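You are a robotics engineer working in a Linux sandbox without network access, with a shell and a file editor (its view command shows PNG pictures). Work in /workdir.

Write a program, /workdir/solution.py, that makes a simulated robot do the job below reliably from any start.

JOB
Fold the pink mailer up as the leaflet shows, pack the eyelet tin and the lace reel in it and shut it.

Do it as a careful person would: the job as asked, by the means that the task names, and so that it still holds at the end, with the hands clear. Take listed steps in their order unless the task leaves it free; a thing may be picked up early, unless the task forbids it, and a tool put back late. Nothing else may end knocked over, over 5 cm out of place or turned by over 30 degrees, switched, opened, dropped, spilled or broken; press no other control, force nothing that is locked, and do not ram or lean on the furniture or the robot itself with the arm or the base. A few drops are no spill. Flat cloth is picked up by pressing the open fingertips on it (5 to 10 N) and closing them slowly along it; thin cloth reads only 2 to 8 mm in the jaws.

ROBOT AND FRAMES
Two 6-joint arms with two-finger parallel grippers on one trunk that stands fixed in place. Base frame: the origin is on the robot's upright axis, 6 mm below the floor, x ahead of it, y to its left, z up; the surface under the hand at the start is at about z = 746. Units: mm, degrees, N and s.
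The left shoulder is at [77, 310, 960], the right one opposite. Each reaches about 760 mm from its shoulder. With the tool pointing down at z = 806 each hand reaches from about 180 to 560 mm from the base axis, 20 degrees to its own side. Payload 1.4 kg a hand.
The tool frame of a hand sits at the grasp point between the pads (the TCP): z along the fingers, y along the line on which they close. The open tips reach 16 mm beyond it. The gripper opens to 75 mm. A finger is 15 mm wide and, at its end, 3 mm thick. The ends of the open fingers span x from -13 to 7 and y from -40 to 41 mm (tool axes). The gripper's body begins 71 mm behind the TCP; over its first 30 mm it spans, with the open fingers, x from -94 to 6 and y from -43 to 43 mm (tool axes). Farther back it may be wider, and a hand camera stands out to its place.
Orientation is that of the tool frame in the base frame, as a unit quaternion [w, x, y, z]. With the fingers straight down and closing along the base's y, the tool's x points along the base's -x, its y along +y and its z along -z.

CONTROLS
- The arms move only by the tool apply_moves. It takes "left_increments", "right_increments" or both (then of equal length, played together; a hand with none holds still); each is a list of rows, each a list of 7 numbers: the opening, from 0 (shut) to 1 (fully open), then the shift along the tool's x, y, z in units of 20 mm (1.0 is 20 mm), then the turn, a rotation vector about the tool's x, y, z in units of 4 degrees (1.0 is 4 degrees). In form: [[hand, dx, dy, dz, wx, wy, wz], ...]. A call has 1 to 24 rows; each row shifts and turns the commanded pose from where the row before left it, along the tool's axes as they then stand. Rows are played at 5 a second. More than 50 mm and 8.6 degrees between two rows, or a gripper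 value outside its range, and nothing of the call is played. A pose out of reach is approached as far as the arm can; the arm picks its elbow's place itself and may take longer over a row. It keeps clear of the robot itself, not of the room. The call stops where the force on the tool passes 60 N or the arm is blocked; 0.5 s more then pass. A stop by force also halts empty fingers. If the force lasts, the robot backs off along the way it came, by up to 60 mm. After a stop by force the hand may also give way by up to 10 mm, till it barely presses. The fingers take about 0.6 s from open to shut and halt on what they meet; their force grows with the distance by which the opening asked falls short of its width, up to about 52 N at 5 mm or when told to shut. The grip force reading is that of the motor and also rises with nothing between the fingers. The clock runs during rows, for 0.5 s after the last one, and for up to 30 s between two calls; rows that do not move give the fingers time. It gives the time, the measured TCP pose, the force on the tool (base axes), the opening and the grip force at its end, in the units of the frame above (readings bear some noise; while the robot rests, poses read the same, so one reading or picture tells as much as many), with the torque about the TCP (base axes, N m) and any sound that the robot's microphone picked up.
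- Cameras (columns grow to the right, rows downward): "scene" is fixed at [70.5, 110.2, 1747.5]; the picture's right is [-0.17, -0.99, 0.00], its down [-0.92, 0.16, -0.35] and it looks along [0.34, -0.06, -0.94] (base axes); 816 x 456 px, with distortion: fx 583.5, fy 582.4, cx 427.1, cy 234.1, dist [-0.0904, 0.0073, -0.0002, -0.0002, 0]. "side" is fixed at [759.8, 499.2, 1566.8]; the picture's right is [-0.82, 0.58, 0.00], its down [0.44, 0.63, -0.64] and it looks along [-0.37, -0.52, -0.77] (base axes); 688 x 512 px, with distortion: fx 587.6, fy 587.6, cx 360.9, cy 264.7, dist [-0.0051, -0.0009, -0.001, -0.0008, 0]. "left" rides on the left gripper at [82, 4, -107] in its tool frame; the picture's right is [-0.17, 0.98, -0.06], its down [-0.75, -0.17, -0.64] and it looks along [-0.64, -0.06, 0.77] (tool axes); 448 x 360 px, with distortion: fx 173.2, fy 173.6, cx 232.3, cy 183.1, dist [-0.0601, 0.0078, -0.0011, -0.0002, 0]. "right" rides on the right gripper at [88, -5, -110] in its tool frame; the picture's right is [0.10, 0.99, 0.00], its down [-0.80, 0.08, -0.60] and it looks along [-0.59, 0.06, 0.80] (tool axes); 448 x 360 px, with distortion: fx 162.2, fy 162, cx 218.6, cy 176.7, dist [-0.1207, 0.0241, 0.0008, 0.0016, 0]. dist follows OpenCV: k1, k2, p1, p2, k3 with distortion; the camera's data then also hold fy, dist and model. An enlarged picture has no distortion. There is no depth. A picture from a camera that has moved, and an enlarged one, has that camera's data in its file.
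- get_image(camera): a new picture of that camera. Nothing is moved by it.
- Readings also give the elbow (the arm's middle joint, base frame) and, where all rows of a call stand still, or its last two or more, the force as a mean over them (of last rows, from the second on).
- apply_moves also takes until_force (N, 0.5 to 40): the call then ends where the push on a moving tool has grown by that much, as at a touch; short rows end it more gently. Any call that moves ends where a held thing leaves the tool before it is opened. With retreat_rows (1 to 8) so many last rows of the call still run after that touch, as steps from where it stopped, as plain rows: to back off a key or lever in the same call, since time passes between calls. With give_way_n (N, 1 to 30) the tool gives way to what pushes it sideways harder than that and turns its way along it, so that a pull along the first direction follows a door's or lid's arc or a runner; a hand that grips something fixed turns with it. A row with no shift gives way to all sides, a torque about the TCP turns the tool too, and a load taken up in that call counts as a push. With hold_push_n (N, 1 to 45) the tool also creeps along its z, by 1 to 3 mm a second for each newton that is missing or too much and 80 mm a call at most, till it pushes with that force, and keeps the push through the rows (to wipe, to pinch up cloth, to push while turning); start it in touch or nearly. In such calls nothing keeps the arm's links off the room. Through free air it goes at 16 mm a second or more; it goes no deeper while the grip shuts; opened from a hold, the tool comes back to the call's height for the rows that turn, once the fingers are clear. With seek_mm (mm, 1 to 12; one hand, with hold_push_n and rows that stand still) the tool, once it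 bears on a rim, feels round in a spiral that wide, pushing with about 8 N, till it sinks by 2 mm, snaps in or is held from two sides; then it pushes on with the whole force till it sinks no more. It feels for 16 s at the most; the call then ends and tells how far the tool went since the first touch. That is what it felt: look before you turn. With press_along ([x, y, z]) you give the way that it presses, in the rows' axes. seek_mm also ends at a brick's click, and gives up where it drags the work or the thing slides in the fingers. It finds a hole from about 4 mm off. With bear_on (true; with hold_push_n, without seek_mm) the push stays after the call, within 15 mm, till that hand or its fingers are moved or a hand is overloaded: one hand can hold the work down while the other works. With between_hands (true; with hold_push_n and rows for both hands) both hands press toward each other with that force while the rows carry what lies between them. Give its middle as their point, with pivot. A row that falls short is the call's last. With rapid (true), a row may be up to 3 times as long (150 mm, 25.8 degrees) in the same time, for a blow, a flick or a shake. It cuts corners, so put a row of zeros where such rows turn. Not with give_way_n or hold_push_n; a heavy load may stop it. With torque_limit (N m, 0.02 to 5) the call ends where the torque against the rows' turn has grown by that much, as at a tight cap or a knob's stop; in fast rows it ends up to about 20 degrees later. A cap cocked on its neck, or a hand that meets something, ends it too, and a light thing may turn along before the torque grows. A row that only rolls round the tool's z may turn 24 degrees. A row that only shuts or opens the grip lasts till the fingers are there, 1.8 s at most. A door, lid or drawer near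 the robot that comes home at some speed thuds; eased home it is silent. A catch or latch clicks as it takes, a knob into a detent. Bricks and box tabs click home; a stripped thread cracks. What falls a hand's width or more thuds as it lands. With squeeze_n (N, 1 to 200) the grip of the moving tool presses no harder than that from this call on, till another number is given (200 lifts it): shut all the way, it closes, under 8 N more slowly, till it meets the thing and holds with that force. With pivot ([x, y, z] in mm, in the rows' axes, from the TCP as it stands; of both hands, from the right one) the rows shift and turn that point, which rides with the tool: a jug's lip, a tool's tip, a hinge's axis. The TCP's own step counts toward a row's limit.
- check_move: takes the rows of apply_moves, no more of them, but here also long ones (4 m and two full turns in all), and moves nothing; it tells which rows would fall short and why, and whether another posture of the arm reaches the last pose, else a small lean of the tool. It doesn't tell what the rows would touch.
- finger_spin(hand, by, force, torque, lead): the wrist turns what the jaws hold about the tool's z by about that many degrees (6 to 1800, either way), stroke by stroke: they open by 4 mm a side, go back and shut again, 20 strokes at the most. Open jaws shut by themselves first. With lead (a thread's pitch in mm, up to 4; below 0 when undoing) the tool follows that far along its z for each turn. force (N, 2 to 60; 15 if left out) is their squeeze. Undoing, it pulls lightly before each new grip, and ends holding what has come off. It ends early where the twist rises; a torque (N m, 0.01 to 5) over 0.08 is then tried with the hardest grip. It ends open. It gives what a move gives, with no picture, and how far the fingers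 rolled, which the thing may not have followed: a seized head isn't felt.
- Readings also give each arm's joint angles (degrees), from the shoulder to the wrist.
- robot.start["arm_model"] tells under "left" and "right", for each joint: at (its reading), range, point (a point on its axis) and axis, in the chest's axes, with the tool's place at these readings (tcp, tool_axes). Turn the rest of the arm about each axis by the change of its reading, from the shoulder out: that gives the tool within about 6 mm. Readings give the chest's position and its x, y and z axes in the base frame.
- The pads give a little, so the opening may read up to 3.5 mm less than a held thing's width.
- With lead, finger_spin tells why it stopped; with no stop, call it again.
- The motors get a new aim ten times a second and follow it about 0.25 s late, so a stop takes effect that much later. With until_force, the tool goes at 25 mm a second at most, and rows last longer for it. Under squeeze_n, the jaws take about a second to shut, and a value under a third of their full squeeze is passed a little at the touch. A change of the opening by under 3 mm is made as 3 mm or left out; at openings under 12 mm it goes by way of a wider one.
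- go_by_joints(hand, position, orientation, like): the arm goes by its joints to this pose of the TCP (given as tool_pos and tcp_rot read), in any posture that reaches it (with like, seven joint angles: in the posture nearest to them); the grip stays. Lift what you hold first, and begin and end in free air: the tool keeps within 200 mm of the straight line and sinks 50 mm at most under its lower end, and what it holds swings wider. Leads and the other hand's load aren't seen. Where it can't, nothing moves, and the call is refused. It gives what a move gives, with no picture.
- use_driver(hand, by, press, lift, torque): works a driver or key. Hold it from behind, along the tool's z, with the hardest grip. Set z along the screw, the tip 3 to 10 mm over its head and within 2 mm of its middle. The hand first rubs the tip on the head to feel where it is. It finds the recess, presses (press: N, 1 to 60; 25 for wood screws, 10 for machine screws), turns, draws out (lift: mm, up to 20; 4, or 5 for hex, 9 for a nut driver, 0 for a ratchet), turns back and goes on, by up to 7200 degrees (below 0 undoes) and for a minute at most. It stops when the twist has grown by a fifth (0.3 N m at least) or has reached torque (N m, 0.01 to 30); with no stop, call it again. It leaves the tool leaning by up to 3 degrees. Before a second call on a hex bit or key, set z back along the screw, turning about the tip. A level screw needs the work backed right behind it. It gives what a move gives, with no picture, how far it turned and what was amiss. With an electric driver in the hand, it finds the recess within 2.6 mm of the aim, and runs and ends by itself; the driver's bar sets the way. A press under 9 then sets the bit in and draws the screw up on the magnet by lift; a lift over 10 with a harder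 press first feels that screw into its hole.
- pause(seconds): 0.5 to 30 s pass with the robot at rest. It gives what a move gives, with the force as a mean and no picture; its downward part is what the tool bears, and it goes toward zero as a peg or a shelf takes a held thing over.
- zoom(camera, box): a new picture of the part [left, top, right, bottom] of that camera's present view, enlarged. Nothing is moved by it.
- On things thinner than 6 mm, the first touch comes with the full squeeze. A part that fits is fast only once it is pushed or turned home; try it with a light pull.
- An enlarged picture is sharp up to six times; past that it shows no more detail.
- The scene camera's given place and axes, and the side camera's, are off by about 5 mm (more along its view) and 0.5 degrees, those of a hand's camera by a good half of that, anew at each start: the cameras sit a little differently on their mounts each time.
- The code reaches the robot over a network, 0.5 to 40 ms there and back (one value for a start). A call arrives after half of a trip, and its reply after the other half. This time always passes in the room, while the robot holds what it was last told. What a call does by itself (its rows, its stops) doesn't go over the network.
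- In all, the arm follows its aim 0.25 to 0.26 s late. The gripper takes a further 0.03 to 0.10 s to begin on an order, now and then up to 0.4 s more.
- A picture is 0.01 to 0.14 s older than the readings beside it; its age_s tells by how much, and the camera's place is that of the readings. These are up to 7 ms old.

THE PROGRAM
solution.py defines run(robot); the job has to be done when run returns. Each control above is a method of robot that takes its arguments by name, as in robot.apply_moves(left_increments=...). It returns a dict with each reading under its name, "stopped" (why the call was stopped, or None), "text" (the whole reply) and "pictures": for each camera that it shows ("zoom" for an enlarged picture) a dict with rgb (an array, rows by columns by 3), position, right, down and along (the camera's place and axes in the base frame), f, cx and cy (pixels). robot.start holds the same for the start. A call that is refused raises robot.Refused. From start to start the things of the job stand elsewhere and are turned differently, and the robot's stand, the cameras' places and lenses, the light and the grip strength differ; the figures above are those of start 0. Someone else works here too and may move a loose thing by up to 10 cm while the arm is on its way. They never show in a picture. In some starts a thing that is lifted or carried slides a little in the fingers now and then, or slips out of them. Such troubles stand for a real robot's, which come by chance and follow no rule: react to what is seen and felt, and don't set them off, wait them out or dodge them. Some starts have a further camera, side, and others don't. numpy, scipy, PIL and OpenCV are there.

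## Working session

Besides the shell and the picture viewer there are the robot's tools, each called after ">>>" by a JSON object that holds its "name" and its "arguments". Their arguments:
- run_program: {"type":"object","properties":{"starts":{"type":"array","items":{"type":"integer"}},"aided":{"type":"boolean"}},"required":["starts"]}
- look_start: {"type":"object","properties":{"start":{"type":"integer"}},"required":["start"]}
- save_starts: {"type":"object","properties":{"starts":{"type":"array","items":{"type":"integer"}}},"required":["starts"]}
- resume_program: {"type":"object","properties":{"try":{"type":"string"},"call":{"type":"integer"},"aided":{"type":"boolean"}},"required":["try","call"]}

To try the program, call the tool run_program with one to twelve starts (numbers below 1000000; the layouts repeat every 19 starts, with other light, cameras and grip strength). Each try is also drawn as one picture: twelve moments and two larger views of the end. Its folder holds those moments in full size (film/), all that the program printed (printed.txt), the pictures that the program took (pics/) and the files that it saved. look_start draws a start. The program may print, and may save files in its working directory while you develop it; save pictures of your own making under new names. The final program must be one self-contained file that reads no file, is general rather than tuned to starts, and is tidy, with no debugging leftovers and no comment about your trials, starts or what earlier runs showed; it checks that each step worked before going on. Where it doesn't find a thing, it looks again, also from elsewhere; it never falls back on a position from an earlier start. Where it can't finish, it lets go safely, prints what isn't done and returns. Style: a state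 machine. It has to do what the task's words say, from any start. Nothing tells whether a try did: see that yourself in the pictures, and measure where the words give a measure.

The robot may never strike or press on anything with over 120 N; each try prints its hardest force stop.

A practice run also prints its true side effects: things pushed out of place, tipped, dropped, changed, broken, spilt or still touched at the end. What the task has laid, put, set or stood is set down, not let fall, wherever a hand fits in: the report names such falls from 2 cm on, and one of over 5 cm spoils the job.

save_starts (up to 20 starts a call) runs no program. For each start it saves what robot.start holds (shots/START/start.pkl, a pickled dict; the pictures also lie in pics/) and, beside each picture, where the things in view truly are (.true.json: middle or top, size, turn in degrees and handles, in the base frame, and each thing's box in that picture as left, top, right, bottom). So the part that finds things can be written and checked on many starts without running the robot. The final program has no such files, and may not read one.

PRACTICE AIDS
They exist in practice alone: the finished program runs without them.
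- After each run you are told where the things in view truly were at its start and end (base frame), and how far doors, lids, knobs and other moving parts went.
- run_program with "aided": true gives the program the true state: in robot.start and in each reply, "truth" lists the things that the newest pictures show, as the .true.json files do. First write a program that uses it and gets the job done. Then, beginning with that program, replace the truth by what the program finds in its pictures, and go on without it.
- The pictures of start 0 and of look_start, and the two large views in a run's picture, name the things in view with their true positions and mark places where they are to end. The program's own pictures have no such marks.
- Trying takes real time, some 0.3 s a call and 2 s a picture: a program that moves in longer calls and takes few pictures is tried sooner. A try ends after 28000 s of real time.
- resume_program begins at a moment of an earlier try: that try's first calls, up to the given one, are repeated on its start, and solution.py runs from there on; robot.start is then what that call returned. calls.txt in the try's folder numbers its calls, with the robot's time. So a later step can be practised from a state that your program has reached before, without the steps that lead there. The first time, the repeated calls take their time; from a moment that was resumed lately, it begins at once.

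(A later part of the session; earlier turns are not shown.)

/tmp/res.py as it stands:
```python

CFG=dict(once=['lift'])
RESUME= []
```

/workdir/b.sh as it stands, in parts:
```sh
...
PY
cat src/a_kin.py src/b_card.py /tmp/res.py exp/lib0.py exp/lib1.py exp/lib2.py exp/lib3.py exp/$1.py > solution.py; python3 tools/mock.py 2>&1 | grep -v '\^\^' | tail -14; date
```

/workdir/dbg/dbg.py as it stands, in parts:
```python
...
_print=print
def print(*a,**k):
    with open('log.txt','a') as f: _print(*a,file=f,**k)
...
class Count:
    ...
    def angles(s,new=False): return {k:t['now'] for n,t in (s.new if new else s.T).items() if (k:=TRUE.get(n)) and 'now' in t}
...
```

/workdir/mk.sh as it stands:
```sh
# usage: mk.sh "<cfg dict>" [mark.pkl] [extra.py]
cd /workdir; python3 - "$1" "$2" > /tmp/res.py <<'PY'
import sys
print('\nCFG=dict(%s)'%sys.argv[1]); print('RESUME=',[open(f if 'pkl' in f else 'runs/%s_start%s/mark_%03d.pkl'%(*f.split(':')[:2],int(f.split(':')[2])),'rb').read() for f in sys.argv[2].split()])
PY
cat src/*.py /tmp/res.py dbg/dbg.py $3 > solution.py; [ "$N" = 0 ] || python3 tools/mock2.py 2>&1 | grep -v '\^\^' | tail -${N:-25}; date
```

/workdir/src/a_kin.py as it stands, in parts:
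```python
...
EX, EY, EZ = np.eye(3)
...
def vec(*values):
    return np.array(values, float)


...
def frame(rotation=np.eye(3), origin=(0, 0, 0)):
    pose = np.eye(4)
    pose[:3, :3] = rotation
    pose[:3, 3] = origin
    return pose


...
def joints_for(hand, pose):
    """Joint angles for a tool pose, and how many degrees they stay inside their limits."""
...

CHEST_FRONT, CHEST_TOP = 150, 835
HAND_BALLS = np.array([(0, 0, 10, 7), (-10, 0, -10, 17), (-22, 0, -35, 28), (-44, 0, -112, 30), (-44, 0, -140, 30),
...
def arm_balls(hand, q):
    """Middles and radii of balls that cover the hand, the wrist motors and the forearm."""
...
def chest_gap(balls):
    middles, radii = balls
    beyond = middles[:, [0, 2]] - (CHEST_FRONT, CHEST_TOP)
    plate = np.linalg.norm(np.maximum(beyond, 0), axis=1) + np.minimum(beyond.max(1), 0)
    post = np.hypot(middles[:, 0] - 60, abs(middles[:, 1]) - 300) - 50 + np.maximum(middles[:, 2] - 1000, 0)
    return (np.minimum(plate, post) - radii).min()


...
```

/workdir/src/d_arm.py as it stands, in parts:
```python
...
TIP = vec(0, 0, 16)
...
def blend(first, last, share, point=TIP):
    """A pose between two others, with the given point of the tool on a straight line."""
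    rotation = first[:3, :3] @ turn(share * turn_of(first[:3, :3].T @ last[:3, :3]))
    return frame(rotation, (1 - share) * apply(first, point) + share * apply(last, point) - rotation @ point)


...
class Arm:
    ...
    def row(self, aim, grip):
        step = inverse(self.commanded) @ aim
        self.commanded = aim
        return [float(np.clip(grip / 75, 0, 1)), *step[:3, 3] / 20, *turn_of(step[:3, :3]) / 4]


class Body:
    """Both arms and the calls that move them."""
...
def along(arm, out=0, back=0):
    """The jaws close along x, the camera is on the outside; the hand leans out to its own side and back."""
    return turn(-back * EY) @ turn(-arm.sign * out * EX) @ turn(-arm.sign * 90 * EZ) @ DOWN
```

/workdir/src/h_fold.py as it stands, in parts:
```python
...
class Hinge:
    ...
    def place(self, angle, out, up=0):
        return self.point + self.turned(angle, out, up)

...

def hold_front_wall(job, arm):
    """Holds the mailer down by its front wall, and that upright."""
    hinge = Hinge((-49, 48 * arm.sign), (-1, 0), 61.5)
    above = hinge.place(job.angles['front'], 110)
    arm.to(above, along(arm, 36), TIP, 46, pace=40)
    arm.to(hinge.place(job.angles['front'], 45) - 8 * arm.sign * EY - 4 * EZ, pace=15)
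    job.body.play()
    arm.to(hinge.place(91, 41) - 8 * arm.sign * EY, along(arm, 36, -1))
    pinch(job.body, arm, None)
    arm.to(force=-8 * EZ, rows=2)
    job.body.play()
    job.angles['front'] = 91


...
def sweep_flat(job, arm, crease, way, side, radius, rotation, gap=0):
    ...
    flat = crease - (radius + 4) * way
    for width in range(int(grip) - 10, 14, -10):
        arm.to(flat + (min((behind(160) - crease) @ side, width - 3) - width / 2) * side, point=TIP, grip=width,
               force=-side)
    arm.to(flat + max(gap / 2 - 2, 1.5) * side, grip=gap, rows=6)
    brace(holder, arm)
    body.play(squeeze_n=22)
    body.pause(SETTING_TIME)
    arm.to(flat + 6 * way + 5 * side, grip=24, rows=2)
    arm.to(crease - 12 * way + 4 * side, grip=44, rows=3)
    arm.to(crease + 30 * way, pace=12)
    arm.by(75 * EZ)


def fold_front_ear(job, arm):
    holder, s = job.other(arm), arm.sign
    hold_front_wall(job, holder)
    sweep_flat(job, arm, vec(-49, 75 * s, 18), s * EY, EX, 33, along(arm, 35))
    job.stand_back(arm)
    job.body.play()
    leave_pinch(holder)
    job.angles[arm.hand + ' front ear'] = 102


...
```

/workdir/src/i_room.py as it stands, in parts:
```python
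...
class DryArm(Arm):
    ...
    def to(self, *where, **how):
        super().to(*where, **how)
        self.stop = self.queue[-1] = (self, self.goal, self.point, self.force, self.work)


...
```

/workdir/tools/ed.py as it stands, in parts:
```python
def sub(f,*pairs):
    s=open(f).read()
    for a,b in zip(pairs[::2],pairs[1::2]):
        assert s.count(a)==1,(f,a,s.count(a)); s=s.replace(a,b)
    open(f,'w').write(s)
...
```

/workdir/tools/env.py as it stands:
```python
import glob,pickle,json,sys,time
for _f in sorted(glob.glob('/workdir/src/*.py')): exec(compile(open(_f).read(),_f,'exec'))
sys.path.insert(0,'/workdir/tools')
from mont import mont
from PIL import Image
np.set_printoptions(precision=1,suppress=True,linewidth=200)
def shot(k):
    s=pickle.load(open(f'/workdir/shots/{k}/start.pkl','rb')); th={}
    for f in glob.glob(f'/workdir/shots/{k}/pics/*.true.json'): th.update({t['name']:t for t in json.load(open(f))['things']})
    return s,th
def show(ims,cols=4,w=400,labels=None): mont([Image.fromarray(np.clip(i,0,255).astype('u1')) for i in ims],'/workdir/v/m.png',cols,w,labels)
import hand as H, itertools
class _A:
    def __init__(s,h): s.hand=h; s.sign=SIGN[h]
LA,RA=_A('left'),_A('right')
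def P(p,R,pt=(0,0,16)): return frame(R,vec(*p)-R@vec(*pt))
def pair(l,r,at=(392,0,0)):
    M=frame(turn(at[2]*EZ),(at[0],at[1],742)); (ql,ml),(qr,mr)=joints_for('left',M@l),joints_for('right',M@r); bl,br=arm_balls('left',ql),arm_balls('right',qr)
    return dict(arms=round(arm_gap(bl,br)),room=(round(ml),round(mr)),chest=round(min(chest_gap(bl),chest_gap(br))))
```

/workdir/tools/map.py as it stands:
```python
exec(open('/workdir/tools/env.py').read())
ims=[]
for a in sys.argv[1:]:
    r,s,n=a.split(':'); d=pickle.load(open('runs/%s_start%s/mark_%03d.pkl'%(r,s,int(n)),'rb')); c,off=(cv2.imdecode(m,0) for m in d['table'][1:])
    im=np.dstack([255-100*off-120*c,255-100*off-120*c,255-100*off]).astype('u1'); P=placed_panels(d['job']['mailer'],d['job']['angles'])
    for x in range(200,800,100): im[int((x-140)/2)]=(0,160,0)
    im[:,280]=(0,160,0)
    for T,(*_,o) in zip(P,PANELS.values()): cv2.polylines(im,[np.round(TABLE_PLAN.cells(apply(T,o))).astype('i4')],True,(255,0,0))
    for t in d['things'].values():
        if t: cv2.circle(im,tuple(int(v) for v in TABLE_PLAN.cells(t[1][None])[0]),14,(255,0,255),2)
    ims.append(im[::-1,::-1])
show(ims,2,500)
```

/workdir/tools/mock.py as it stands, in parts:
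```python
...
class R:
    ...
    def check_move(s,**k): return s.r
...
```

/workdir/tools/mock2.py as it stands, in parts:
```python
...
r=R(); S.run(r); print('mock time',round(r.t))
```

View /workdir/v/m.png

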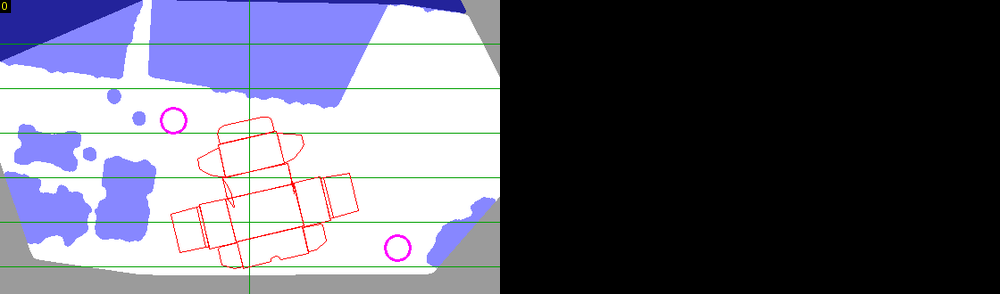

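```bash
cd /workdir && cat > x/chest.py <<'E'
_p3=_play
def _play(b,**o):
    for h,a in b.arms.items():
        for i,(aim,g_,_) in enumerate(a.queue):
            q=joints_for(h,aim)[0]; M,r=arm_balls(h,q)
            if h=='right' and i>=15 and len(a.queue)>19: _print(i+1,round(q[2],1),round(q[1],1),' '.join('%d:%d,%d,%d'%(k,M[k,0]-r[k],*M[k,1:]) for k in (3,4,5,9,11,12,14,15)))
    _p3(b,**o)
def preparations(*a): return ()
E
N=0 sh mk.sh "once=['lift']" "" x/chest.py; for m in 181 165 217; do Q=1 python3 tools/mock2.py runs/091_start7/mark_$m.pkl | head -7; done; python3 -c "
from PIL import Image
a=Image.open('start0/pics/000_side.png').convert('RGB'); a.resize((1032,768)).save('v/m.png')"
```

```text
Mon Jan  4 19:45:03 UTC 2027
16 158.1 -24.5 3:161,-136,976 4:155,-154,997 5:200,-239,904 9:162,-136,922 11:148,-90,955 12:143,-170,1017 14:180,-127,1064 15:105,-204,1074
17 159.6 -24.8 3:149,-127,973 4:142,-145,994 5:201,-229,907 9:154,-128,919 11:134,-83,950 12:129,-161,1013 14:161,-116,1063 15:93,-200,1069
18 160.8 -23.7 3:137,-118,968 4:129,-136,988 5:202,-219,908 9:147,-121,914 11:121,-77,941 12:116,-152,1008 14:144,-105,1058 15:84,-194,1063
19 161.8 -19.4 3:144,-118,956 4:137,-135,976 5:208,-217,895 9:153,-120,902 11:128,-76,930 12:124,-152,996 14:153,-105,1046 15:90,-193,1051
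20 162.6 -14.7 3:150,-116,944 4:143,-134,965 5:215,-216,883 9:160,-118,890 11:134,-74,918 12:130,-150,984 14:161,-105,1034 15:95,-190,1039
21 163.1 -9.7 3:157,-115,932 4:149,-133,953 5:221,-215,871 9:166,-117,878 11:141,-73,907 12:137,-149,972 14:168,-104,1022 15:101,-188,1028
22 163.3 -4.4 3:163,-114,921 4:156,-131,941 5:227,-213,860 9:172,-116,867 11:147,-72,895 12:143,-148,961 14:176,-104,1010 15:107,-186,1016
16 158.8 -22.6 3:152,-122,972 4:144,-139,993 5:201,-224,905 9:157,-123,918 11:138,-77,949 12:131,-155,1012 14:163,-110,1062 15:96,-194,1068
17 160.1 -21.3 3:138,-112,966 4:131,-129,987 5:201,-213,907 9:148,-115,912 11:124,-70,940 12:117,-145,1006 14:144,-98,1056 15:85,-188,1061
18 161.0 -17.1 3:146,-112,954 4:138,-129,975 5:208,-212,894 9:155,-114,900 11:131,-69,928 12:125,-145,994 14:153,-99,1044 15:92,-187,1049
19 161.7 -12.5 3:152,-110,942 4:144,-128,963 5:215,-211,882 9:161,-112,888 11:137,-68,917 12:131,-144,982 14:161,-98,1032 15:97,-185,1037
20 162.2 -7.6 3:158,-109,931 4:151,-127,951 5:221,-210,870 9:168,-111,877 11:143,-67,905 12:138,-143,971 14:169,-98,1021 15:103,-183,1026
21 162.3 -2.5 3:165,-108,919 4:157,-125,939 5:227,-209,858 9:174,-110,865 11:150,-66,893 12:144,-142,959 14:176,-97,1009 15:108,-181,1014
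16 136.3 1.8 3:266,-196,967 4:268,-215,988 5:222,-289,895 9:237,-185,926 11:261,-145,960 12:263,-232,1008 14:332,-212,1021 15:245,-235,1081
16 158.1 -27.1 3:163,-147,980 4:157,-165,1001 5:205,-249,908 9:163,-147,926 11:148,-102,960 12:146,-182,1021 14:186,-141,1067 15:107,-213,1079
17 159.7 -27.8 3:151,-138,978 4:145,-156,998 5:207,-238,911 9:156,-139,924 11:135,-95,955 12:133,-173,1018 14:168,-129,1066 15:95,-209,1074
18 161.0 -27.9 3:139,-130,975 4:132,-148,995 5:208,-227,914 9:149,-131,921 11:122,-88,949 12:120,-164,1014 14:150,-119,1065 15:85,-205,1069
19 162.1 -23.0 3:146,-129,961 4:140,-147,981 5:214,-226,900 9:155,-130,907 11:128,-87,935 12:128,-163,1001 14:160,-119,1050 15:92,-202,1056
20 163.0 -18.2 3:152,-127,949 4:146,-145,970 5:221,-224,888 9:162,-129,895 11:135,-86,924 12:134,-162,989 14:167,-118,1038 15:97,-200,1045
21 163.5 -13.1 3:159,-126,937 4:152,-144,958 5:227,-222,876 9:168,-127,883 11:141,-84,912 12:140,-160,977 14:175,-117,1026 15:103,-197,1033
22 163.8 -7.8 3:165,-124,926 4:159,-142,946 5:233,-221,864 9:174,-125,872 11:147,-83,900 12:147,-159,965 14:182,-116,1014 15:109,-195,1022
```

View /workdir/v/m.png

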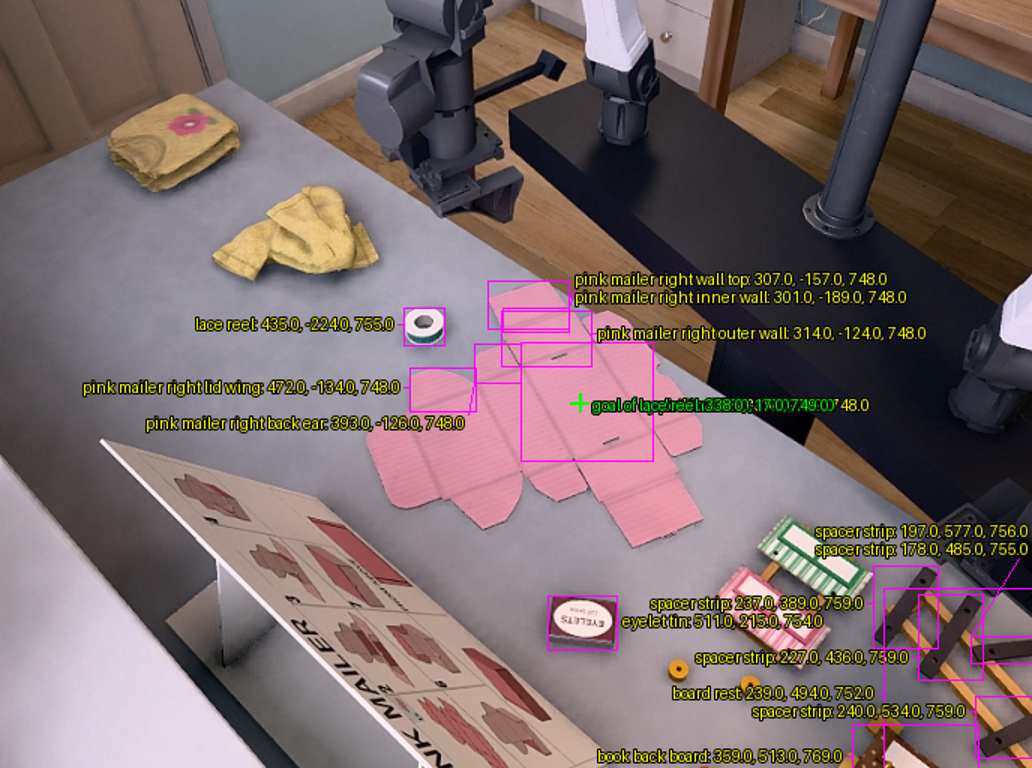

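```bash
cd /workdir
python3 - <<'E'
exec(open('tools/ed.py').read())
import inspect
print(open('tools/ed.py').read())
E
cat src/e_cal.py; sed -n '/^MARK 106 /,/^MARK 225 /p' runs/091_start17/log.txt | cut -c1-200; grep ^fit runs/091*/log.txt | cut -c1-120
```

```text
def sub(f,*pairs):
    s=open(f).read()
    for a,b in zip(pairs[::2],pairs[1::2]):
        assert s.count(a)==1,(f,a,s.count(a)); s=s.replace(a,b)
    open(f,'w').write(s)
def cut(f,a,b,new):
    s=open(f).read(); i=s.index(a); j=s.index(b,i) if b else len(s); open(f,'w').write(s[:i]+new+s[j:])



# ---------------------------------------------------------------- calibration on the flat blank

# Rows: joint offsets, sag, play under weight, play when driven, the arm's stand, the camera's mount.
ERROR_MEANS = np.array([[0] * 6, [0, 0.045, 0.03, 0.3, 0.2, 0], [0] * 6, [-0.15, -0.03, 0, -0.03, -0.04, -0.04],
                        [0] * 6, [0] * 6])
ERROR_SPREADS = np.array([[3] * 6, [0.05, 0.05, 0.05, 0.3, 0.3, 0.3], [0.1, 0.1, 0.1, 0.2, 0.2, 0.2], [0.1] * 6,
                          [0.7, 0.7, 1, 12, 12, 12], [0.3, 0.3, 0.3, 3, 3, 3]])

# Hand postures and fingertip places (x, y to the hand's side, z) from which a hand's camera sights the blank.
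SIGHTINGS = [
    (across, 0, 50, (30, 200, 120)), (across, 30, 25, (70, 130, 90)), (across, 45, 0, (50, 70, 100)),
    (across, 20, -15, (0, 40, 70)), (across, 0, 0, (50, 120, 60)), (across, 5, 10, (-10, 170, 70)),
    (along, 45, 0, (0, 110, 70)), (along, 35, 25, (80, 40, 90)), (along, 30, -10, (-20, 10, 60)),
    (along, 0, 0, (-50, 30, 70)), (along, 10, 35, (40, 70, 100)),
]


def sight_from_afar(view):
    """Finds the flat blank in a view whose direction is off by several degrees."""
    turns = [view.pose @ frame(turn((x, y, z))) for x in range(-12, 13, 3) for y in range(-12, 13, 3) for z in (-4, 0, 4)]
    view.pose = max(turns, key=lambda pose: rim_contrast(view, pose))
    return sight_flat_blank(view, (14, 8, 5, 3, 2))


def fit_arm(arm, blank, mount, sightings):
    """Fits the arm's errors to camera poses that were sighted on the blank. Also gives the misses in millimetres."""
    def model(x):
        x = ERROR_MEANS + x.reshape(6, 6) * ERROR_SPREADS
        return x[:4], blank @ nudge(x[4]) @ inverse(blank), mount @ nudge(x[5])

    def misses(x):
        errors, stand, camera = model(x)
        steps = [inverse(stand @ chain(arm.hand, q + (errors * causes).sum(0))[0]) @ blank @ seen @ inverse(camera)
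                 for q, causes, seen in sightings]
        return np.array([np.r_[step[:3, 3], 3 * turn_of(step[:3, :3])] for step in steps])

    fit = least_squares(lambda x: np.r_[misses(x).ravel(), x / 2], np.zeros(36), loss='soft_l1', max_nfev=25)
    return model(fit.x), np.linalg.norm(misses(fit.x)[:, :3], axis=1)


def park(body, *arms):
    for arm in arms:
        arm.work = np.eye(4)
        arm.to((230, 430 * arm.sign, 930), DOWN, TIP, pace=40, swing=8)
    body.play()


def sighting_poses(arm, blank):
    """The sighting poses that this arm can take, each brought toward the middle of its reach as far as needed."""
    for posture, first, second, (x, y, z) in SIGHTINGS:
        rotation, place = posture(arm, first, second), apply(blank, (x, y * arm.sign, z))
        for share in np.arange(0, 1, 0.1):
            tip = place + share * (vec(370, 130 * arm.sign, place[2]) - place)
            q, room = arm.joints_at(frame(rotation, tip - rotation @ TIP))
            if room > 6 and chest_gap(arm_balls(arm.hand, q)) > 45:
                yield tip, rotation
                break


def calibrate_arm(body, arm, blank):
    shots = []
    for tip, rotation in list(sighting_poses(arm, blank)):
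        arm.to(tip, rotation, TIP, grip=0, pace=40, swing=8)
        arm.to()
        body.play()
        picture = body.robot.get_image(camera=arm.hand)['pictures'][arm.hand]
        mount = inverse(arm.read) @ camera_pose(picture)
        shots.append((*arm.joints(), View(picture, inverse(blank) @ arm.pose() @ arm.mount)))
    park(body, arm)
    sightings = [(q, causes, view.pose) for q, causes, view in shots if sight_from_afar(view)]
    if len(sightings) >= 6:
        model, misses = fit_arm(arm, blank, mount, sightings)
        if np.median(misses) < 1.5:
            return model
    raise Trouble(f'the {arm.hand} camera does not find the blank where it lay')
MARK 106 calibrate anew t=136
fit left [0.2 2.1 0.4 0.9 2.5 2.  1.  0.7 1.6 1.8 4.7] [ 0.5  0.1  0.6 -4.   2.5 -0.1]
calibrate anew: the left camera does not find the blank where it lay
TROUBLE 0.0 43.9 [('calibrate', 'model = calibrate_arm(job.body, arm, blank)'), ('calibrate_arm', "raise Trouble(f'the {arm.hand} camera does not find the blank where it")]
  see 138 (369,-48,-0) 
MARK 138 calibrate anew t=175
fit left [2.  1.7 1.3 1.2 1.9 1.9 2.6 1.  2.9 2.2 1. ] [ 0.4 -0.6  0.5 -3.7  2.7 -0.3]
calibrate anew: the left camera does not find the blank where it lay
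TROUBLE 0.0 73.9 [('calibrate', 'model = calibrate_arm(job.body, arm, blank)'), ('calibrate_arm', "raise Trouble(f'the {arm.hand} camera does not find the blank where it")]
  see 170 (369,-48,-0) 
MARK 170 calibrate anew t=213
fit left [1.5 2.8 0.5 2.  2.4 1.2 0.7 2.3 1.9 1.3 1.3] [ 0.5  0.1  0.1 -4.   2.6 -0.2]
fit right [0.7 2.  0.9 1.5 1.  0.9 0.6 1.1 1.4 0.7 1. ] [ 0.   0.8  0.3  4.8  1.3 -0.1]
  see 225 (369,-48,-0)  TRUE lfe=0
MARK 225 fold the right back ear t=270
runs/091_start12/log.txt:fit left [0.4 0.8 0.7 0.7 0.5 0.4 0.4 0.8 1.3 0.5 0.4] [-0.6 -1.   1.3  0.9  0.8  0.3]
runs/091_start12/log.txt:fit right [0.5 1.4 0.8 0.3 0.4 0.2 0.6 0.6 0.5 0.3 0.7] [ 0.2 -0.4  0.9 -2.6  1.1  1.5]
runs/091_start17/log.txt:fit left [1.  1.1 0.7 0.5 1.3 1.1 1.  0.9 0.5 1.2 1.3] [ 0.3 -1.1  0.9 -3.8  2.4 -0.2]
runs/091_start17/log.txt:fit right [1.2 0.9 0.4 1.1 6.  0.8 0.7 0.8 1.9 0.6 1. ] [-0.1  0.9 -0.6  5.6  1.3 -0.2]
runs/091_start17/log.txt:fit left [0.2 2.1 0.4 0.9 2.5 2.  1.  0.7 1.6 1.8 4.7] [ 0.5  0.1  0.6 -4.   2.5 -0.1]
runs/091_start17/log.txt:fit left [2.  1.7 1.3 1.2 1.9 1.9 2.6 1.  2.9 2.2 1. ] [ 0.4 -0.6  0.5 -3.7  2.7 -0.3]
runs/091_start17/log.txt:fit left [1.5 2.8 0.5 2.  2.4 1.2 0.7 2.3 1.9 1.3 1.3] [ 0.5  0.1  0.1 -4.   2.6 -0.2]
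runs/091_start17/log.txt:fit right [0.7 2.  0.9 1.5 1.  0.9 0.6 1.1 1.4 0.7 1. ] [ 0.   0.8  0.3  4.8  1.3 -0.1]
runs/091_start2/log.txt:fit left [0.4 0.3 0.6 0.7 0.9 1.  1.  0.3 0.4 0.5 0.4] [ 0.6  0.5 -0.2  3.   3.1 -2.5]
runs/091_start2/log.txt:fit right [0.3 0.8 0.3 0.5 0.6 0.5 0.1 0.2 0.3 0.1 0.6] [-1.1 -0.2 -0.4  2.1 -2.7 -2.7]
runs/091_start2/log.txt:fit left [0.8 1.  0.8 1.3 0.6 0.4 1.2 0.5 1.1 1.8 1.6] [ 0.6  1.2 -0.6  2.8  3.3 -2.5]
runs/091_start2/log.txt:fit right [0.8 0.9 1.  1.  0.5 1.  0.9 1.5 2.4 1.2 1. ] [-1.1 -0.   0.1  1.4 -2.8 -2.6]
runs/091_start4/log.txt:fit left [0.4 0.5 1.3 0.8 0.8 0.2 0.6 0.4 0.3 0.3 0.4] [ 0.5  0.2  0.3  0.8  2.4 -1.4]
runs/091_start4/log.txt:fit right [0.5 0.8 0.3 0.4 0.3 0.6 0.7 0.7 0.5 0.6 0.9] [ 0.  -0.6  0.3  0.3  0.3  1.2]
runs/091_start4/log.txt:fit left [0.6 1.2 0.4 0.8 0.7 1.  0.5 0.8 1.9 1.2 0.4] [ 0.5  0.2  0.1  0.8  2.6 -1.4]
runs/091_start4/log.txt:fit right [1.3 1.6 0.6 1.4 0.9 0.7 1.  0.9 1.3 0.5 0.6] [ 0.1  0.9  0.5 -0.7  0.5  1.2]
runs/091_start7/log.txt:fit left [0.3 1.1 0.7 0.2 0.6 0.7 0.4 0.3 0.2 0.5 0.2] [-1.1  0.3  0.1  1.3 -0.8  1.7]
runs/091_start7/log.txt:fit right [0.5 0.8 0.6 0.5 1.1 0.3 0.9 0.5 0.2 0.5] [ 0.4 -0.1 -0.4 -2.7  0.3  0.8]
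```

```bash
cd /workdir && sed -n 60,142p src/c_see.py; grep -n "CUT_POINTS\|RIM" src/*.py | cut -c1-170
```

```text
    def __init__(self, low, high, step):
        self.low, self.step = vec(*low), step
        self.xy = np.stack(np.meshgrid(*(np.arange(a, b, step) for a, b in zip(low, high)), indexing='ij'), -1)

    def pixels(self, view, height):
        return view.pixels(np.dstack([self.xy, np.full(self.xy.shape[:2], height)]))

    def cells(self, points):
        return ((np.asarray(points)[..., :2] - self.low) / self.step)[..., ::-1]

    def mask(self, outlines):
        mask = np.zeros(self.xy.shape[:2], 'u1')
        for outline in outlines:
            cv2.fillPoly(mask, [np.round(self.cells(outline) * 16).astype('i4')], 1, shift=4)
        return mask


def disc(radius):
    return cv2.getStructuringElement(cv2.MORPH_ELLIPSE, (2 * int(radius) + 1,) * 2)


def find_flat_blank(view, middle, height):
    """The pose of the flat blank on a level plane, to some millimetres, and how well it matches."""
    plan, patch = Plan(middle - 620, middle + 620, 4), Plan((-292, -292), (293, 293), 4)
    pink = np.clip(sample(view.pink, plan.pixels(view, height)), 0, 50)
    best = (0, None)
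    for yaw in range(-180, 180, 3):
        inside = patch.mask([outline @ turn(yaw * EZ).T for *_, outline in PANELS.values()])
        ring = cv2.dilate(inside, disc(6)) - inside
        match = cv2.matchTemplate(pink, (inside / inside.sum() - ring / ring.sum()).astype('f4'), cv2.TM_CCORR)
        _, score, _, (column, row) = cv2.minMaxLoc(match)
        if score > best[0]:
            best = (score, frame(turn(yaw * EZ), (*plan.xy[row, column] + 292, height)))
    return best[::-1]


BLANK_PLAN = Plan((-130, -230), (280, 230), 0.5)
BLANK_PANELS = np.max([BLANK_PLAN.mask([outline]) * (k + 1) for k, (*_, outline) in enumerate(PANELS.values())], 0)


def blank_rim(*clear):
    """Points on the blank's cut edge with no card at these distances beside them, their normals and panels."""
    rims = [rim_of(outline) for *_, outline in PANELS.values()]
    points, normals = map(np.vstack, zip(*rims))
    owners = np.repeat(range(len(rims)), [len(rim) for rim, _ in rims])
    free = sample(BLANK_PANELS, BLANK_PLAN.cells(points[:, None] + normals[:, None] * vec(*clear)[:, None])).max(1) == 0
    free &= (abs(points[:, 1]) < 204) | (abs(points[:, 0]) > 12)
    return points[free], normals[free], owners[free]


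BLANK_RIM = blank_rim(3, 6, 9)[0] + CARD / 2 * EZ, blank_rim(3, 6, 9)[1]


def rim_contrast(view, pose):
    points, normals = BLANK_RIM
    pixels = view.pixels(points[::3, None] + normals[::3, None] * vec(-7, 7)[:, None], pose)
    pink = np.clip(sample(view.pink, pixels), 0, 45)
    return (pink[:, 0] - pink[:, 1]) @ view.holds(pixels).all(1)


def sight_flat_blank(view, reaches):
    """Corrects the camera's pose by the flat blank's rim. Tells whether the rim was found."""
    points, normals = BLANK_RIM
    for reach in reaches:
        pixels = view.pixels(points)
        along = unit(view.pixels(points + np.cross(normals, EZ)) - pixels)
        across = along[:, ::-1] * (-1, 1)
        across *= np.sign(((view.pixels(points + normals) - pixels) * across).sum(1))[:, None]
        steps = np.arange(-reach - 3, reach + 3.1, 0.25)
        lines = pixels[:, None] + across[:, None] * steps[:, None]
        pink, light = sample(view.pink, lines), sample(view.rgb, lines).mean(-1)
        peak = gaussian_filter1d(pink, 2, order=1)[:, 12:-12].argmin(1)
        rows = np.arange(len(peak))
        good = view.holds(lines).all(1) & (pink[rows, peak] - pink[rows, peak + 24] > 16)
        good &= light[rows, peak + 24] > 0.4 * light[rows, peak]
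        if good.sum() < 80:
            return False
        found = lines[rows, peak + 12][good]
        fit = least_squares(lambda x: ((view.pixels(points[good], view.pose @ nudge(x)) - found) * across[good]).sum(1),
                            np.zeros(6), loss='cauchy', f_scale=max(0.4, reach / 6), max_nfev=30)
        view.pose = view.pose @ nudge(fit.x)
    return np.mean(abs(fit.fun) < 1) > 0.7
src/c_see.py:111:BLANK_RIM = blank_rim(3, 6, 9)[0] + CARD / 2 * EZ, blank_rim(3, 6, 9)[1]
src/c_see.py:115:    points, normals = BLANK_RIM
src/c_see.py:123:    points, normals = BLANK_RIM
src/c_tfit.py:5:CUT_POINTS, CUT_NORMALS, CUT_PANELS = blank_rim(1.2)
src/c_tfit.py:65:            eye, points = self.view.pose[:3, 3], on_panels(poses[CUT_PANELS], CUT_POINTS)
src/c_tfit.py:66:            facing = ((on_panels(poses[CUT_PANELS], CUT_POINTS + CUT_NORMALS) - points) * unit(eye - points)).sum(1)
src/g_job.py:8:DOT_POINTS = np.vstack([CUT_POINTS[::3], BLANK_PLAN.xy[tuple(BLANK_DOTS.T)] @ np.eye(2, 3)])
```

```bash
cd /workdir && python3 - <<'E'
exec(open('tools/ed.py').read())
sub('src/e_cal.py','np.median(misses) < 1.5','np.median(misses) < 2')
sub('src/a_kin.py','CHEST_FRONT, CHEST_TOP = 150, 835','CHEST_EDGES = vec((150, 835), (122, 893))',
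'''    beyond = middles[:, [0, 2]] - (CHEST_FRONT, CHEST_TOP)
    plate = np.linalg.norm(np.maximum(beyond, 0), axis=1) + np.minimum(beyond.max(1), 0)
''','''    beyond = middles[:, None, [0, 2]] - CHEST_EDGES
    plate = (np.linalg.norm(np.maximum(beyond, 0), axis=2) + np.minimum(beyond.max(2), 0)).min(1)
''')
sub('src/h_fold.py','''def hold_front_wall(job, arm):
    """Holds the mailer down by its front wall, and that upright."""''','''def hold_front_wall(job, arm, angle=86):
    """Holds the mailer down by its front wall, and that just short of upright, where the side walls pass it."""''',
'''    arm.to(hinge.place(91, 41) - 8 * arm.sign * EY, along(arm, 36, -1))''','''    arm.to(hinge.place(angle, 41) - 8 * arm.sign * EY, along(arm, 36, 90 - angle))''',
"job.angles['front'] = 91","job.angles['front'] = angle",
'''    hold_front_wall(job, holder)
    sweep_flat''','''    hold_front_wall(job, holder, 90)
    sweep_flat''',
'''    arm.to(flat + 6 * way + 5 * side, grip=24, rows=2)
    arm.to(crease - 12 * way + 4 * side, grip=44, rows=3)
    arm.to(crease + 30 * way, pace=12)
''','''    arm.to(flat + 12 * way + 4 * side, grip=18 + gap / 2, rows=3)
    arm.to(crease - 12 * way + 6 * side, grip=30 + gap / 2, rows=2)
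    arm.to(crease + 30 * way + 6 * side, pace=12)
''')
E
grep -n "CHEST_FRONT\|CHEST_TOP" src/*.py tools/*.py; sed -n 215,390p src/i_room.py
```

```text
GRASP = vec(0, 0, 10)
PACK_LEAN = 35
Grasp = namedtuple('Grasp', 'hand heading lean width askew')


def shoulder_bearing(hand, place):
    return np.degrees(np.arctan2(place[1] - 300 * SIGN[hand], place[0] - 60))


def grasps(job, name, leans):
    """The ways to take a thing that are within reach. The tin squares itself up in jaws that are a little askew."""
    thing = job.things[name]
    for hand, lean, off in itertools.product(HANDS, leans, range(-180, 180, 10)):
        heading, askew, width = (thing.yaw + off + 180) % 360 - 180, 0, 49
        if 'tin' in name:
            askew, width = abs((off + 45) % 90 - 45), 42 if abs(cos(off)) > 0.7 else 60
        grasp, arm = Grasp(hand, heading, lean, width * thing.scale, askew), job.body.arms[hand]
        rotation = turn(heading * EZ) @ across(arm, lean)
        if askew <= (20 if width < 50 else 0) and abs(heading - shoulder_bearing(hand, thing.place)) < 100:
            if arm.joints_at(frame(rotation, thing.place + 10 * EZ - rotation @ GRASP))[1] > -8:
                yield grasp


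def awkwardness(grasp, place):
    return (abs(grasp.heading - shoulder_bearing(grasp.hand, place)) / 40 + grasp.askew / 5 + abs(grasp.lean - 30) / 10
            + 4 * (grasp.width > 55) - SIGN[grasp.hand] * place[1] / 100)


def over(arm, place, heading, lean, height, **how):
    """Queues bringing the jaws to a thing's place on the table, or so much higher."""
    arm.work = np.eye(4)
    low = 1.5 + (CORNER - GRASP) @ vec(sin(lean), 0, cos(lean))
    arm.to(place + (low + height) * EZ, turn(heading * EZ) @ across(arm, lean), GRASP, **how)


def carry_low(job, name, grasp, place, heading):
    """Queues carrying a thing close over the table."""
    arm, start = job.body.arms[grasp.hand], job.things[name].place
    way = np.linspace(start, place, 30)
    gaps = [np.linalg.norm(way - thing.place, axis=1) - 35 for other, thing in job.loose_things().items() if other != name]
    height = np.interp(np.min([job.table.gaps(way), *gaps]), (-30, -10, 35, 36), (48, 30, 30, 14))
    for share in np.linspace(0, 1, 5):
        over(arm, start + share * (place - start), grasp.heading + share * (heading - grasp.heading), grasp.lean, height, pace=20)


def fetch_margin(job, name, grasp, place, heading, floor):
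    def act(dry):
        for height in (60, 0):
            over(dry.arms[grasp.hand], job.things[name].place, grasp.heading, grasp.lean, height)
        carry_low(dry, name, grasp, place, heading)

    fingers = job.things[name].place + np.outer((-42, 42), turn(grasp.heading * EZ) @ EY)
    return Rehearsal(job, act, avoid=raised_card(job)).arm_margin(job.table.gaps(fingers).min() + 8, floor)


def pick_up(job, name, grasp):
    """Looks at the thing once more from over it, and takes it."""
    body, arm, thing = job.body, job.body.arms[grasp.hand], job.things[name]
    park(body, job.other(arm))
    over(arm, thing.place, grasp.heading, grasp.lean, 60, grip=74, pace=40)
    arm.to()
    body.play(squeeze_n=200)
    near = find_thing(job.hand_view(arm), job.table, name, thing.place, 90)
    if near.match < FAIR_MATCH or np.linalg.norm(near.place - thing.place) > 15:
        job.things[name] = None
        raise Trouble(f'the {name} is no longer where it lay')
    job.things[name] = near
    over(arm, near.place, grasp.heading, grasp.lean, 24)
    body.play()
    over(arm, near.place + arm.lag() / 2, grasp.heading, grasp.lean, 0, pace=8)
    arm.to(grip=0, rows=7)
    body.play(squeeze_n=18)
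    if not arm.holds(grasp.width - 9, grasp.width + 7):
        raise Trouble(f'the {arm.hand} fingers missed the {name}')
    job.held = name, grasp


def carry_out(job, name, grasp):
    """Plays the queued moves of a hand that holds a thing."""
    job.body.play(loaded=True)
    if not job.body.arms[grasp.hand].holds(grasp.width - 10, grasp.width + 8):
        raise Trouble(f'the {name} has slipped')


def put_down(job, name, grasp, place, heading):
    """Sets the held thing down on the table below it."""
    arm = job.body.arms[grasp.hand]
    over(arm, place, heading, grasp.lean, 0, pace=7)
    carry_out(job, name, grasp)
    job.held = None
    arm.to(grip=74, rows=4)
    arm.by(60 * EZ)


def put_back(job):
    """Brings a thing that is still in the fingers back to where it lay."""
    (name, grasp), job.held = job.held, None
    arm, place = job.body.arms[grasp.hand], job.things[name].place
    carry_out(job, name, grasp)
    arm.by((job.table.height + 100 - apply(arm.goal, GRASP)[2]) * EZ)
    over(arm, place, grasp.heading, grasp.lean, 90)
    put_down(job, name, grasp, place, grasp.heading)
    job.body.play()


def side_places(job, name, hand, zone):
    """A few places for a thing on one side of the mailer, and the worth of each."""
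    start, s = job.things[name].place, SIGN[hand]
    places = vec(*itertools.product(range(280, 651, 10), HOME[1] + s * np.arange(190, 461, 10), [start[2]]))
    zone = np.vstack([zone, *(DOT_POINTS + (*HOME + (x, 0), start[2]) for x in (-30, 30))])
    room = np.min([job.table.gaps(places) - 45, job.table.inset(places) - 45, cdist(places, zone).min(1) - 50,
                   *(np.linalg.norm(places - thing.place, axis=1) - 100
                     for other, thing in job.loose_things().items() if other != name)], 0)
    far = np.linalg.norm(places[:, :2] - HOME - (110, 260 * s), axis=1) + 0.3 * np.linalg.norm(places - start, axis=1)
    worth = np.minimum(room, AMPLE) - far / 25
    for _ in range(4):
        place = places[worth.argmax()]
        yield place, worth.max() + min(job.table.gaps(np.linspace(start, place, 30)).min() + 30, 0)
        worth[np.linalg.norm(places - place, axis=1) < 50] = -1e3


def set_aside(job, name, zone):
    """Puts a thing where it is clear of these points and easy to take."""
    places = {hand: list(side_places(job, name, hand, zone)) for hand in HANDS}
    ways = [(grasp, place, shoulder_bearing(grasp.hand, place) - 45 * SIGN[grasp.hand] * (grasp.width > 55), worth)
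            for grasp in grasps(job, name, (10, 20, 30, 38, 45)) for place, worth in places[grasp.hand]]
    if not ways:
        raise Trouble(f'the {name} is out of reach')
    (grasp, place, heading, _), _ = choose(ways, lambda way: awkwardness(way[0], job.things[name].place) - way[3] + AMPLE,
                                           lambda way, floor: fetch_margin(job, name, *way[:3], floor))
    pick_up(job, name, grasp)
    carry_low(job, name, grasp, place, heading)
    put_down(job, name, grasp, place, heading)
    job.things[name] = job.things[name]._replace(place=place, yaw=heading + 90 * (grasp.width > 55))
    job.moved_aside.add(name)


def pack_grasp(job, name, tray):
    """The best grasp from which a thing can go straight into a tray at this pose, and its margin."""
    place = job.things[name].place
    return choose([grasp for grasp in grasps(job, name, [PACK_LEAN]) if grasp.width < 55 or 'reel' in name],
                  lambda grasp: awkwardness(grasp, place),
                  lambda grasp, floor: fetch_margin(job, name, grasp, *beside(tray, grasp.hand), floor))


def beside(tray, hand):
    return apply(tray, (-5, 185 * SIGN[hand], -CARD / 2)), turn_of(tray[:3, :3])[2]


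def pack(job, name):
    """Lowers a thing into the free half of the tray. The hand leans toward the middle to stay clear of the wall."""
    grasp, margin = pack_grasp(job, name, job.mailer)
    if grasp is None or margin < -3 and name not in job.moved_aside:
        set_aside(job, name, job.card())
        return
    arm = job.body.arms[grasp.hand]
    side = -np.sign(sum(job.packed.values())) or arm.sign
    pick_up(job, name, grasp)
    carry_low(job, name, grasp, *beside(job.mailer, grasp.hand))
    carry_out(job, name, grasp)
    arm.work, y = job.mailer, side * (52 - arm.width / 2)
    arm.to((-5, 140 * arm.sign, 92))
    arm.to((0, y, 90), across(arm, PACK_LEAN, -8 * side * arm.sign))
    arm.to((2, y, 45), pace=15)
    carry_out(job, name, grasp)
    arm.to(vec(2, y, 19) + arm.lag() / 2, pace=7)
    carry_out(job, name, grasp)
    job.held = None
    arm.to(grip=arm.width + 7, rows=4)
    arm.by(25 * EZ, pace=8)
    arm.to((-5, y, 95))
    arm.to((-15, 200 * arm.sign, 105), across(arm, PACK_LEAN))
    job.packed[name] = y
```

```bash
cd /workdir && cat ml.sh; N=0 sh mk.sh "" && sh ml.sh 7 5 1 13 2>&1 | cut -c1-1500
```

```text
cd /workdir; for k in $*; do echo $k; done | xargs -P2 -I{} sh -c 'Q=1 python3 tools/mock2.py {} > /tmp/m{}.txt 2>&1'; for k in $*; do printf "$k: "; grep -v "inner!': -1}\|^end\|^left: \[\]\|^mock\|^shift\|^move" /tmp/m$k.txt | sed 's/  choose //;s/shift_mailer/shift/;s/fold_first_ear//;s/ m=10//;s/ [0-3]s$//;s/best_spot //' | tr -d "'" | uniq | tr '\n' ';'; echo; done
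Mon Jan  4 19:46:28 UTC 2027
7:  ((right, (40, 65), 0, -10), 0);(310,-30,15) m=7 4s;set_aside left h-57 l30 w42 a0 to [530. 170.] 7;(310,-30,15) m=7 4s;shift (right, 0);(370,-30,-5);shift (right, 0);(320,10,15);set_aside left h-15 l30 w42 a0 to [510. 320.] 3;(320,10,15);shift (right, 0);(400,-10,0);shift (left, 15);pack_grasp left h3 l35 w42 a0;pack_grasp right h-81 l35 w49 a0;(380,-30,0);shift (left, None);
5: set_aside right h40 l30 w49 a0 to [ 520. -280.] 5; ((left, (40, 65), 0, 0), 0);(340,-70,0);shift (left, 15);calibrate anew;(400,-30,0);shift (right, 0);pack_grasp left h-57 l35 w42 a0;pack_grasp right h2 l35 w49 a0;(380,-30,0);shift (left, None);
1: set_aside right h30 l30 w49 a0 to [ 500. -290.] 8; ((left, (40, 65), 0, 0), 0);(340,70,-25) m=-13;shift (left, 0);(340,70,-25) m=-13;  warn fold_back_ear:1186 lift_edge:1126 {r clutter: -3};(340,50,-25) m=-13;(350,90,-25) m=3;shift (left, 0);(350,90,-25) m=3;  warn raise_back_wall:1240 bend_back_wall:1233 {r right wing!: -1};(290,50,-5) m=-8;set_aside left h-50 l30 w42 a0 to [360. 350.] 2;(290,50,-5) m=-8;shift (left, 0);(290,50,-5) m=-8;lift the front wall: the right hand would come too near the chest;TROUBLE 29 24 [(raise_front_wall, arm.to(hold(start, start), pace=15))];(290,50,-5) m=-8;lift the front wall: the right hand would come too near the chest;TROUBLE 29 74 [(raise_front_wall, arm.to(hold(start, start), pace=15))];  warn set_base_down:1297 bend_back_wall:1229 swing_back_wall:1210 take_back_ear:1203 {arms: -2};set the base down: the right hand would come too near the chest;TROUBLE 26 0 [(set_base_down, bend_back_wall(job, job.other(holder))), (bend_back_wall, swing_back_wall(job, arm, back, start + 50 - back)), (swing_back_wall, arm.to(on_back_ear(arm, angle), across(arm, back + angle - start), for)];(290,50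,-5) m=-8;lift the front wall: the right hand would come too near the chest;TROUBLE 29 74 [(raise_front_wall, arm.to(hold(start, start), pace=15))];set the base down: the right hand would come too near the chest;TROUBLE 26 0 [(set_base_down, bend_back_wall(job, job.other(holder))), (bend_back_wall, swing_back_wall(job, arm, back, start + 50 - back)), (swing_ba
13: set_aside right h-39 l30 w42 a0 to [ 530. -220.] 5; ((left, (40, 65), 0, 0), 0);(360,-10,-15);shift (left, 15);calibrate anew;(410,10,-5) 4s;shift (left, 15);pack_grasp right h10 l35 w42 a0;pack_grasp left h3 l35 w49 a0;(380,-30,0);shift (left, None);
```

```bash
cd /workdir && python3 tools/sum.py 088_start1 100 260 | cut -c1-1200; python3 tools/map.py 088:1:$(grep -m1 "lift the front" runs/088_start1/log.txt | cut -d' ' -f2); cat > x/body.py <<'E'
def run(robot):
    body=Body(robot); arm=body.right; out=[]
    for rot_args in ((35,30),(35,10),(50,30),(20,30)):
      for y in (-120,-50,20,90):
        for z in (780,810,840,870,900):
            R=along(arm,*rot_args); A=frame(R,vec(330,y,z)-R@TIP); B=frame(R,vec(130,y,z)-R@TIP)
            arm.commanded=arm.read; rows=[arm.row(A,60)]+[arm.row(blend(A,B,k/20),60) for k in range(1,21)]
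            t=robot.check_move(right_increments=rows)['text']; m=re.search(r'row (\d+): ([^;]*); short by ([\d.]+)',t)
            out.append((rot_args,y,z,m and (330-10*(int(m[1])-1)+float(m[3]),m[2]),t[:200]))
    pickle.dump(out,open('probe.pkl','wb'))
E
N=0 sh mk.sh "" "" x/body.py
```

```text
## 088_start1 left: [] front=89 back=91 lid=92 flap=88 lfe=91 lbe=90 lw=98 lo=90 lt=86 li=93 rfe=89 rbe=89 rw=99 ro=90 rt=82 ri=97
149 fold L back ear (319,-71,19) lbe=56 | (310,-50,0); 167 shift | (R,0) (311,-52,-0); 175 fold L back ear (311,-52,-0) lbe=58; 190 fold L back ear (311,-52,-0) lbe=105 | (360,-50,-10) m=9; 206 shift | (R,0) (358,-52,-10); 214 raise back (358,-53,-10) back=20; 227 raise back (358,-52,-10) back=37; 240 lift front (367,-53,-9) base=-1 front=48 back=38; 251 steady back (366,-52,-9) back=40 | (410,-30,0)
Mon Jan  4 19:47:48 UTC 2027
```

>>> {"name": "run_program", "arguments": {"starts": [0], "aided": true}}

```text
start 0: the program ran to its end; ended at 3 s after 80 calls; force stops 0; side effects: none; picture: runs/092_start0/film.png
truly, at the start (base frame, mm): pink mailer middle [334.0, -16.0, 748.0], turned -101.0 degrees; eyelet tin middle [511.0, 215.0, 754.0], turned -42.0 degrees; pink mailer inside top [338.0, -17.0, 749.0], turned -101.0 degrees; lace reel middle [435.0, -224.0, 755.0], turned 5.0 degrees; spacer strip middle [227.0, 436.0, 759.0], turned 12.0 degrees; board rest middle [239.0, 494.0, 752.0], turned -6.0 degrees; spacer strip middle [240.0, 534.0, 759.0], turned -12.0 degrees; spacer strip middle [237.0, 389.0, 759.0], turned 12.0 degrees; pink mailer right inner wall middle [301.0, -189.0, 748.0], turned to -0.0 degrees (shut 90.0, open 0.0); pink mailer right wall top middle [307.0, -157.0, 748.0],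 turned to -0.0 degrees (shut 90.0, open 0.0); spacer strip middle [178.0, 485.0, 755.0], turned -26.0 degrees; pink mailer right back ear middle [393.0, -126.0, 748.0], turned to 0.0 degrees (shut 90.0, open 0.0); pink mailer right outer wall middle [314.0, -124.0, 748.0], turned to -0.0 degrees (shut 90.0, open 0.0); book back board middle [359.0, 513.0, 769.0], turned -78.0 degrees; spacer strip middle [197.0, 577.0, 756.0], turned 12.0 degrees; pink mailer right lid wing middle [472.0, -134.0, 748.0], turned to 0.0 degrees (shut 90.0, open 0.0)
truly, at the end (base frame, mm): pink mailer middle [334.0, -16.0, 748.0], turned -101.0 degrees; eyelet tin middle [511.0, 215.0, 754.0], turned -42.0 degrees; pink mailer inside top [338.0, -17.0, 749.0], turned -101.0 degrees; lace reel middle [435.0, -224.0, 755.0], turned 5.0 degrees; spacer strip middle [227.0, 436.0, 759.0], turned 12.0 degrees; board rest middle [239.0, 494.0, 752.0], turned -6.0 degrees; spacer strip middle [240.0, 534.0, 759.0], turned -12.0 degrees; spacer strip middle [237.0, 389.0, 759.0], turned 12.0 degrees; pink mailer right inner wall middle [301.0, -189.0, 748.0], turned to -0.0 degrees (shut 90.0, open 0.0); pink mailer right wall top middle [307.0, -157.0, 748.0], turned to -0.0 degrees (shut 90.0, open 0.0); spacer strip middle [178.0, 485.0, 755.0], turned -26.0 degrees; pink mailer right back ear middle [393.0, -126.0, 748.0], turned to 0.0 degrees (shut 90.0, open 0.0); pink mailer right outer wall middle [314.0, -124.0, 748.0], turned to -0.0 degrees (shut 90.0, open 0.0); book back board middle [359.0, 513.0, 769.0], turned -78.0 degrees; spacer strip middle [197.0, 577.0, 756.0], turned 12.0 degrees; pink mailer right lid wing middle [472.0, -134.0, 748.0], turned to 0.0 degrees (shut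 90.0, open 0.0)
truly, parts that move: pink mailer right inner wall turns from 90 (shut) to 0 (open) degrees: -0 at the start, -0 to -0 on the way, -0 at the end; pink mailer right wall top turns from 90 (shut) to 0 (open) degrees: -0 at the start, -0 to -0 on the way, -0 at the end; pink mailer right back ear turns from 90 (shut) to 0 (open) degrees: 0 at the start, 0 to 0 on the way, 0 at the end; pink mailer right outer wall turns from 90 (shut) to 0 (open) degrees: -0 at the start, -0 to -0 on the way, -0 at the end; pink mailer right lid wing turns from 90 (shut) to 0 (open) degrees: 0 at the start, 0 to 0 on the way, 0 at the end
```

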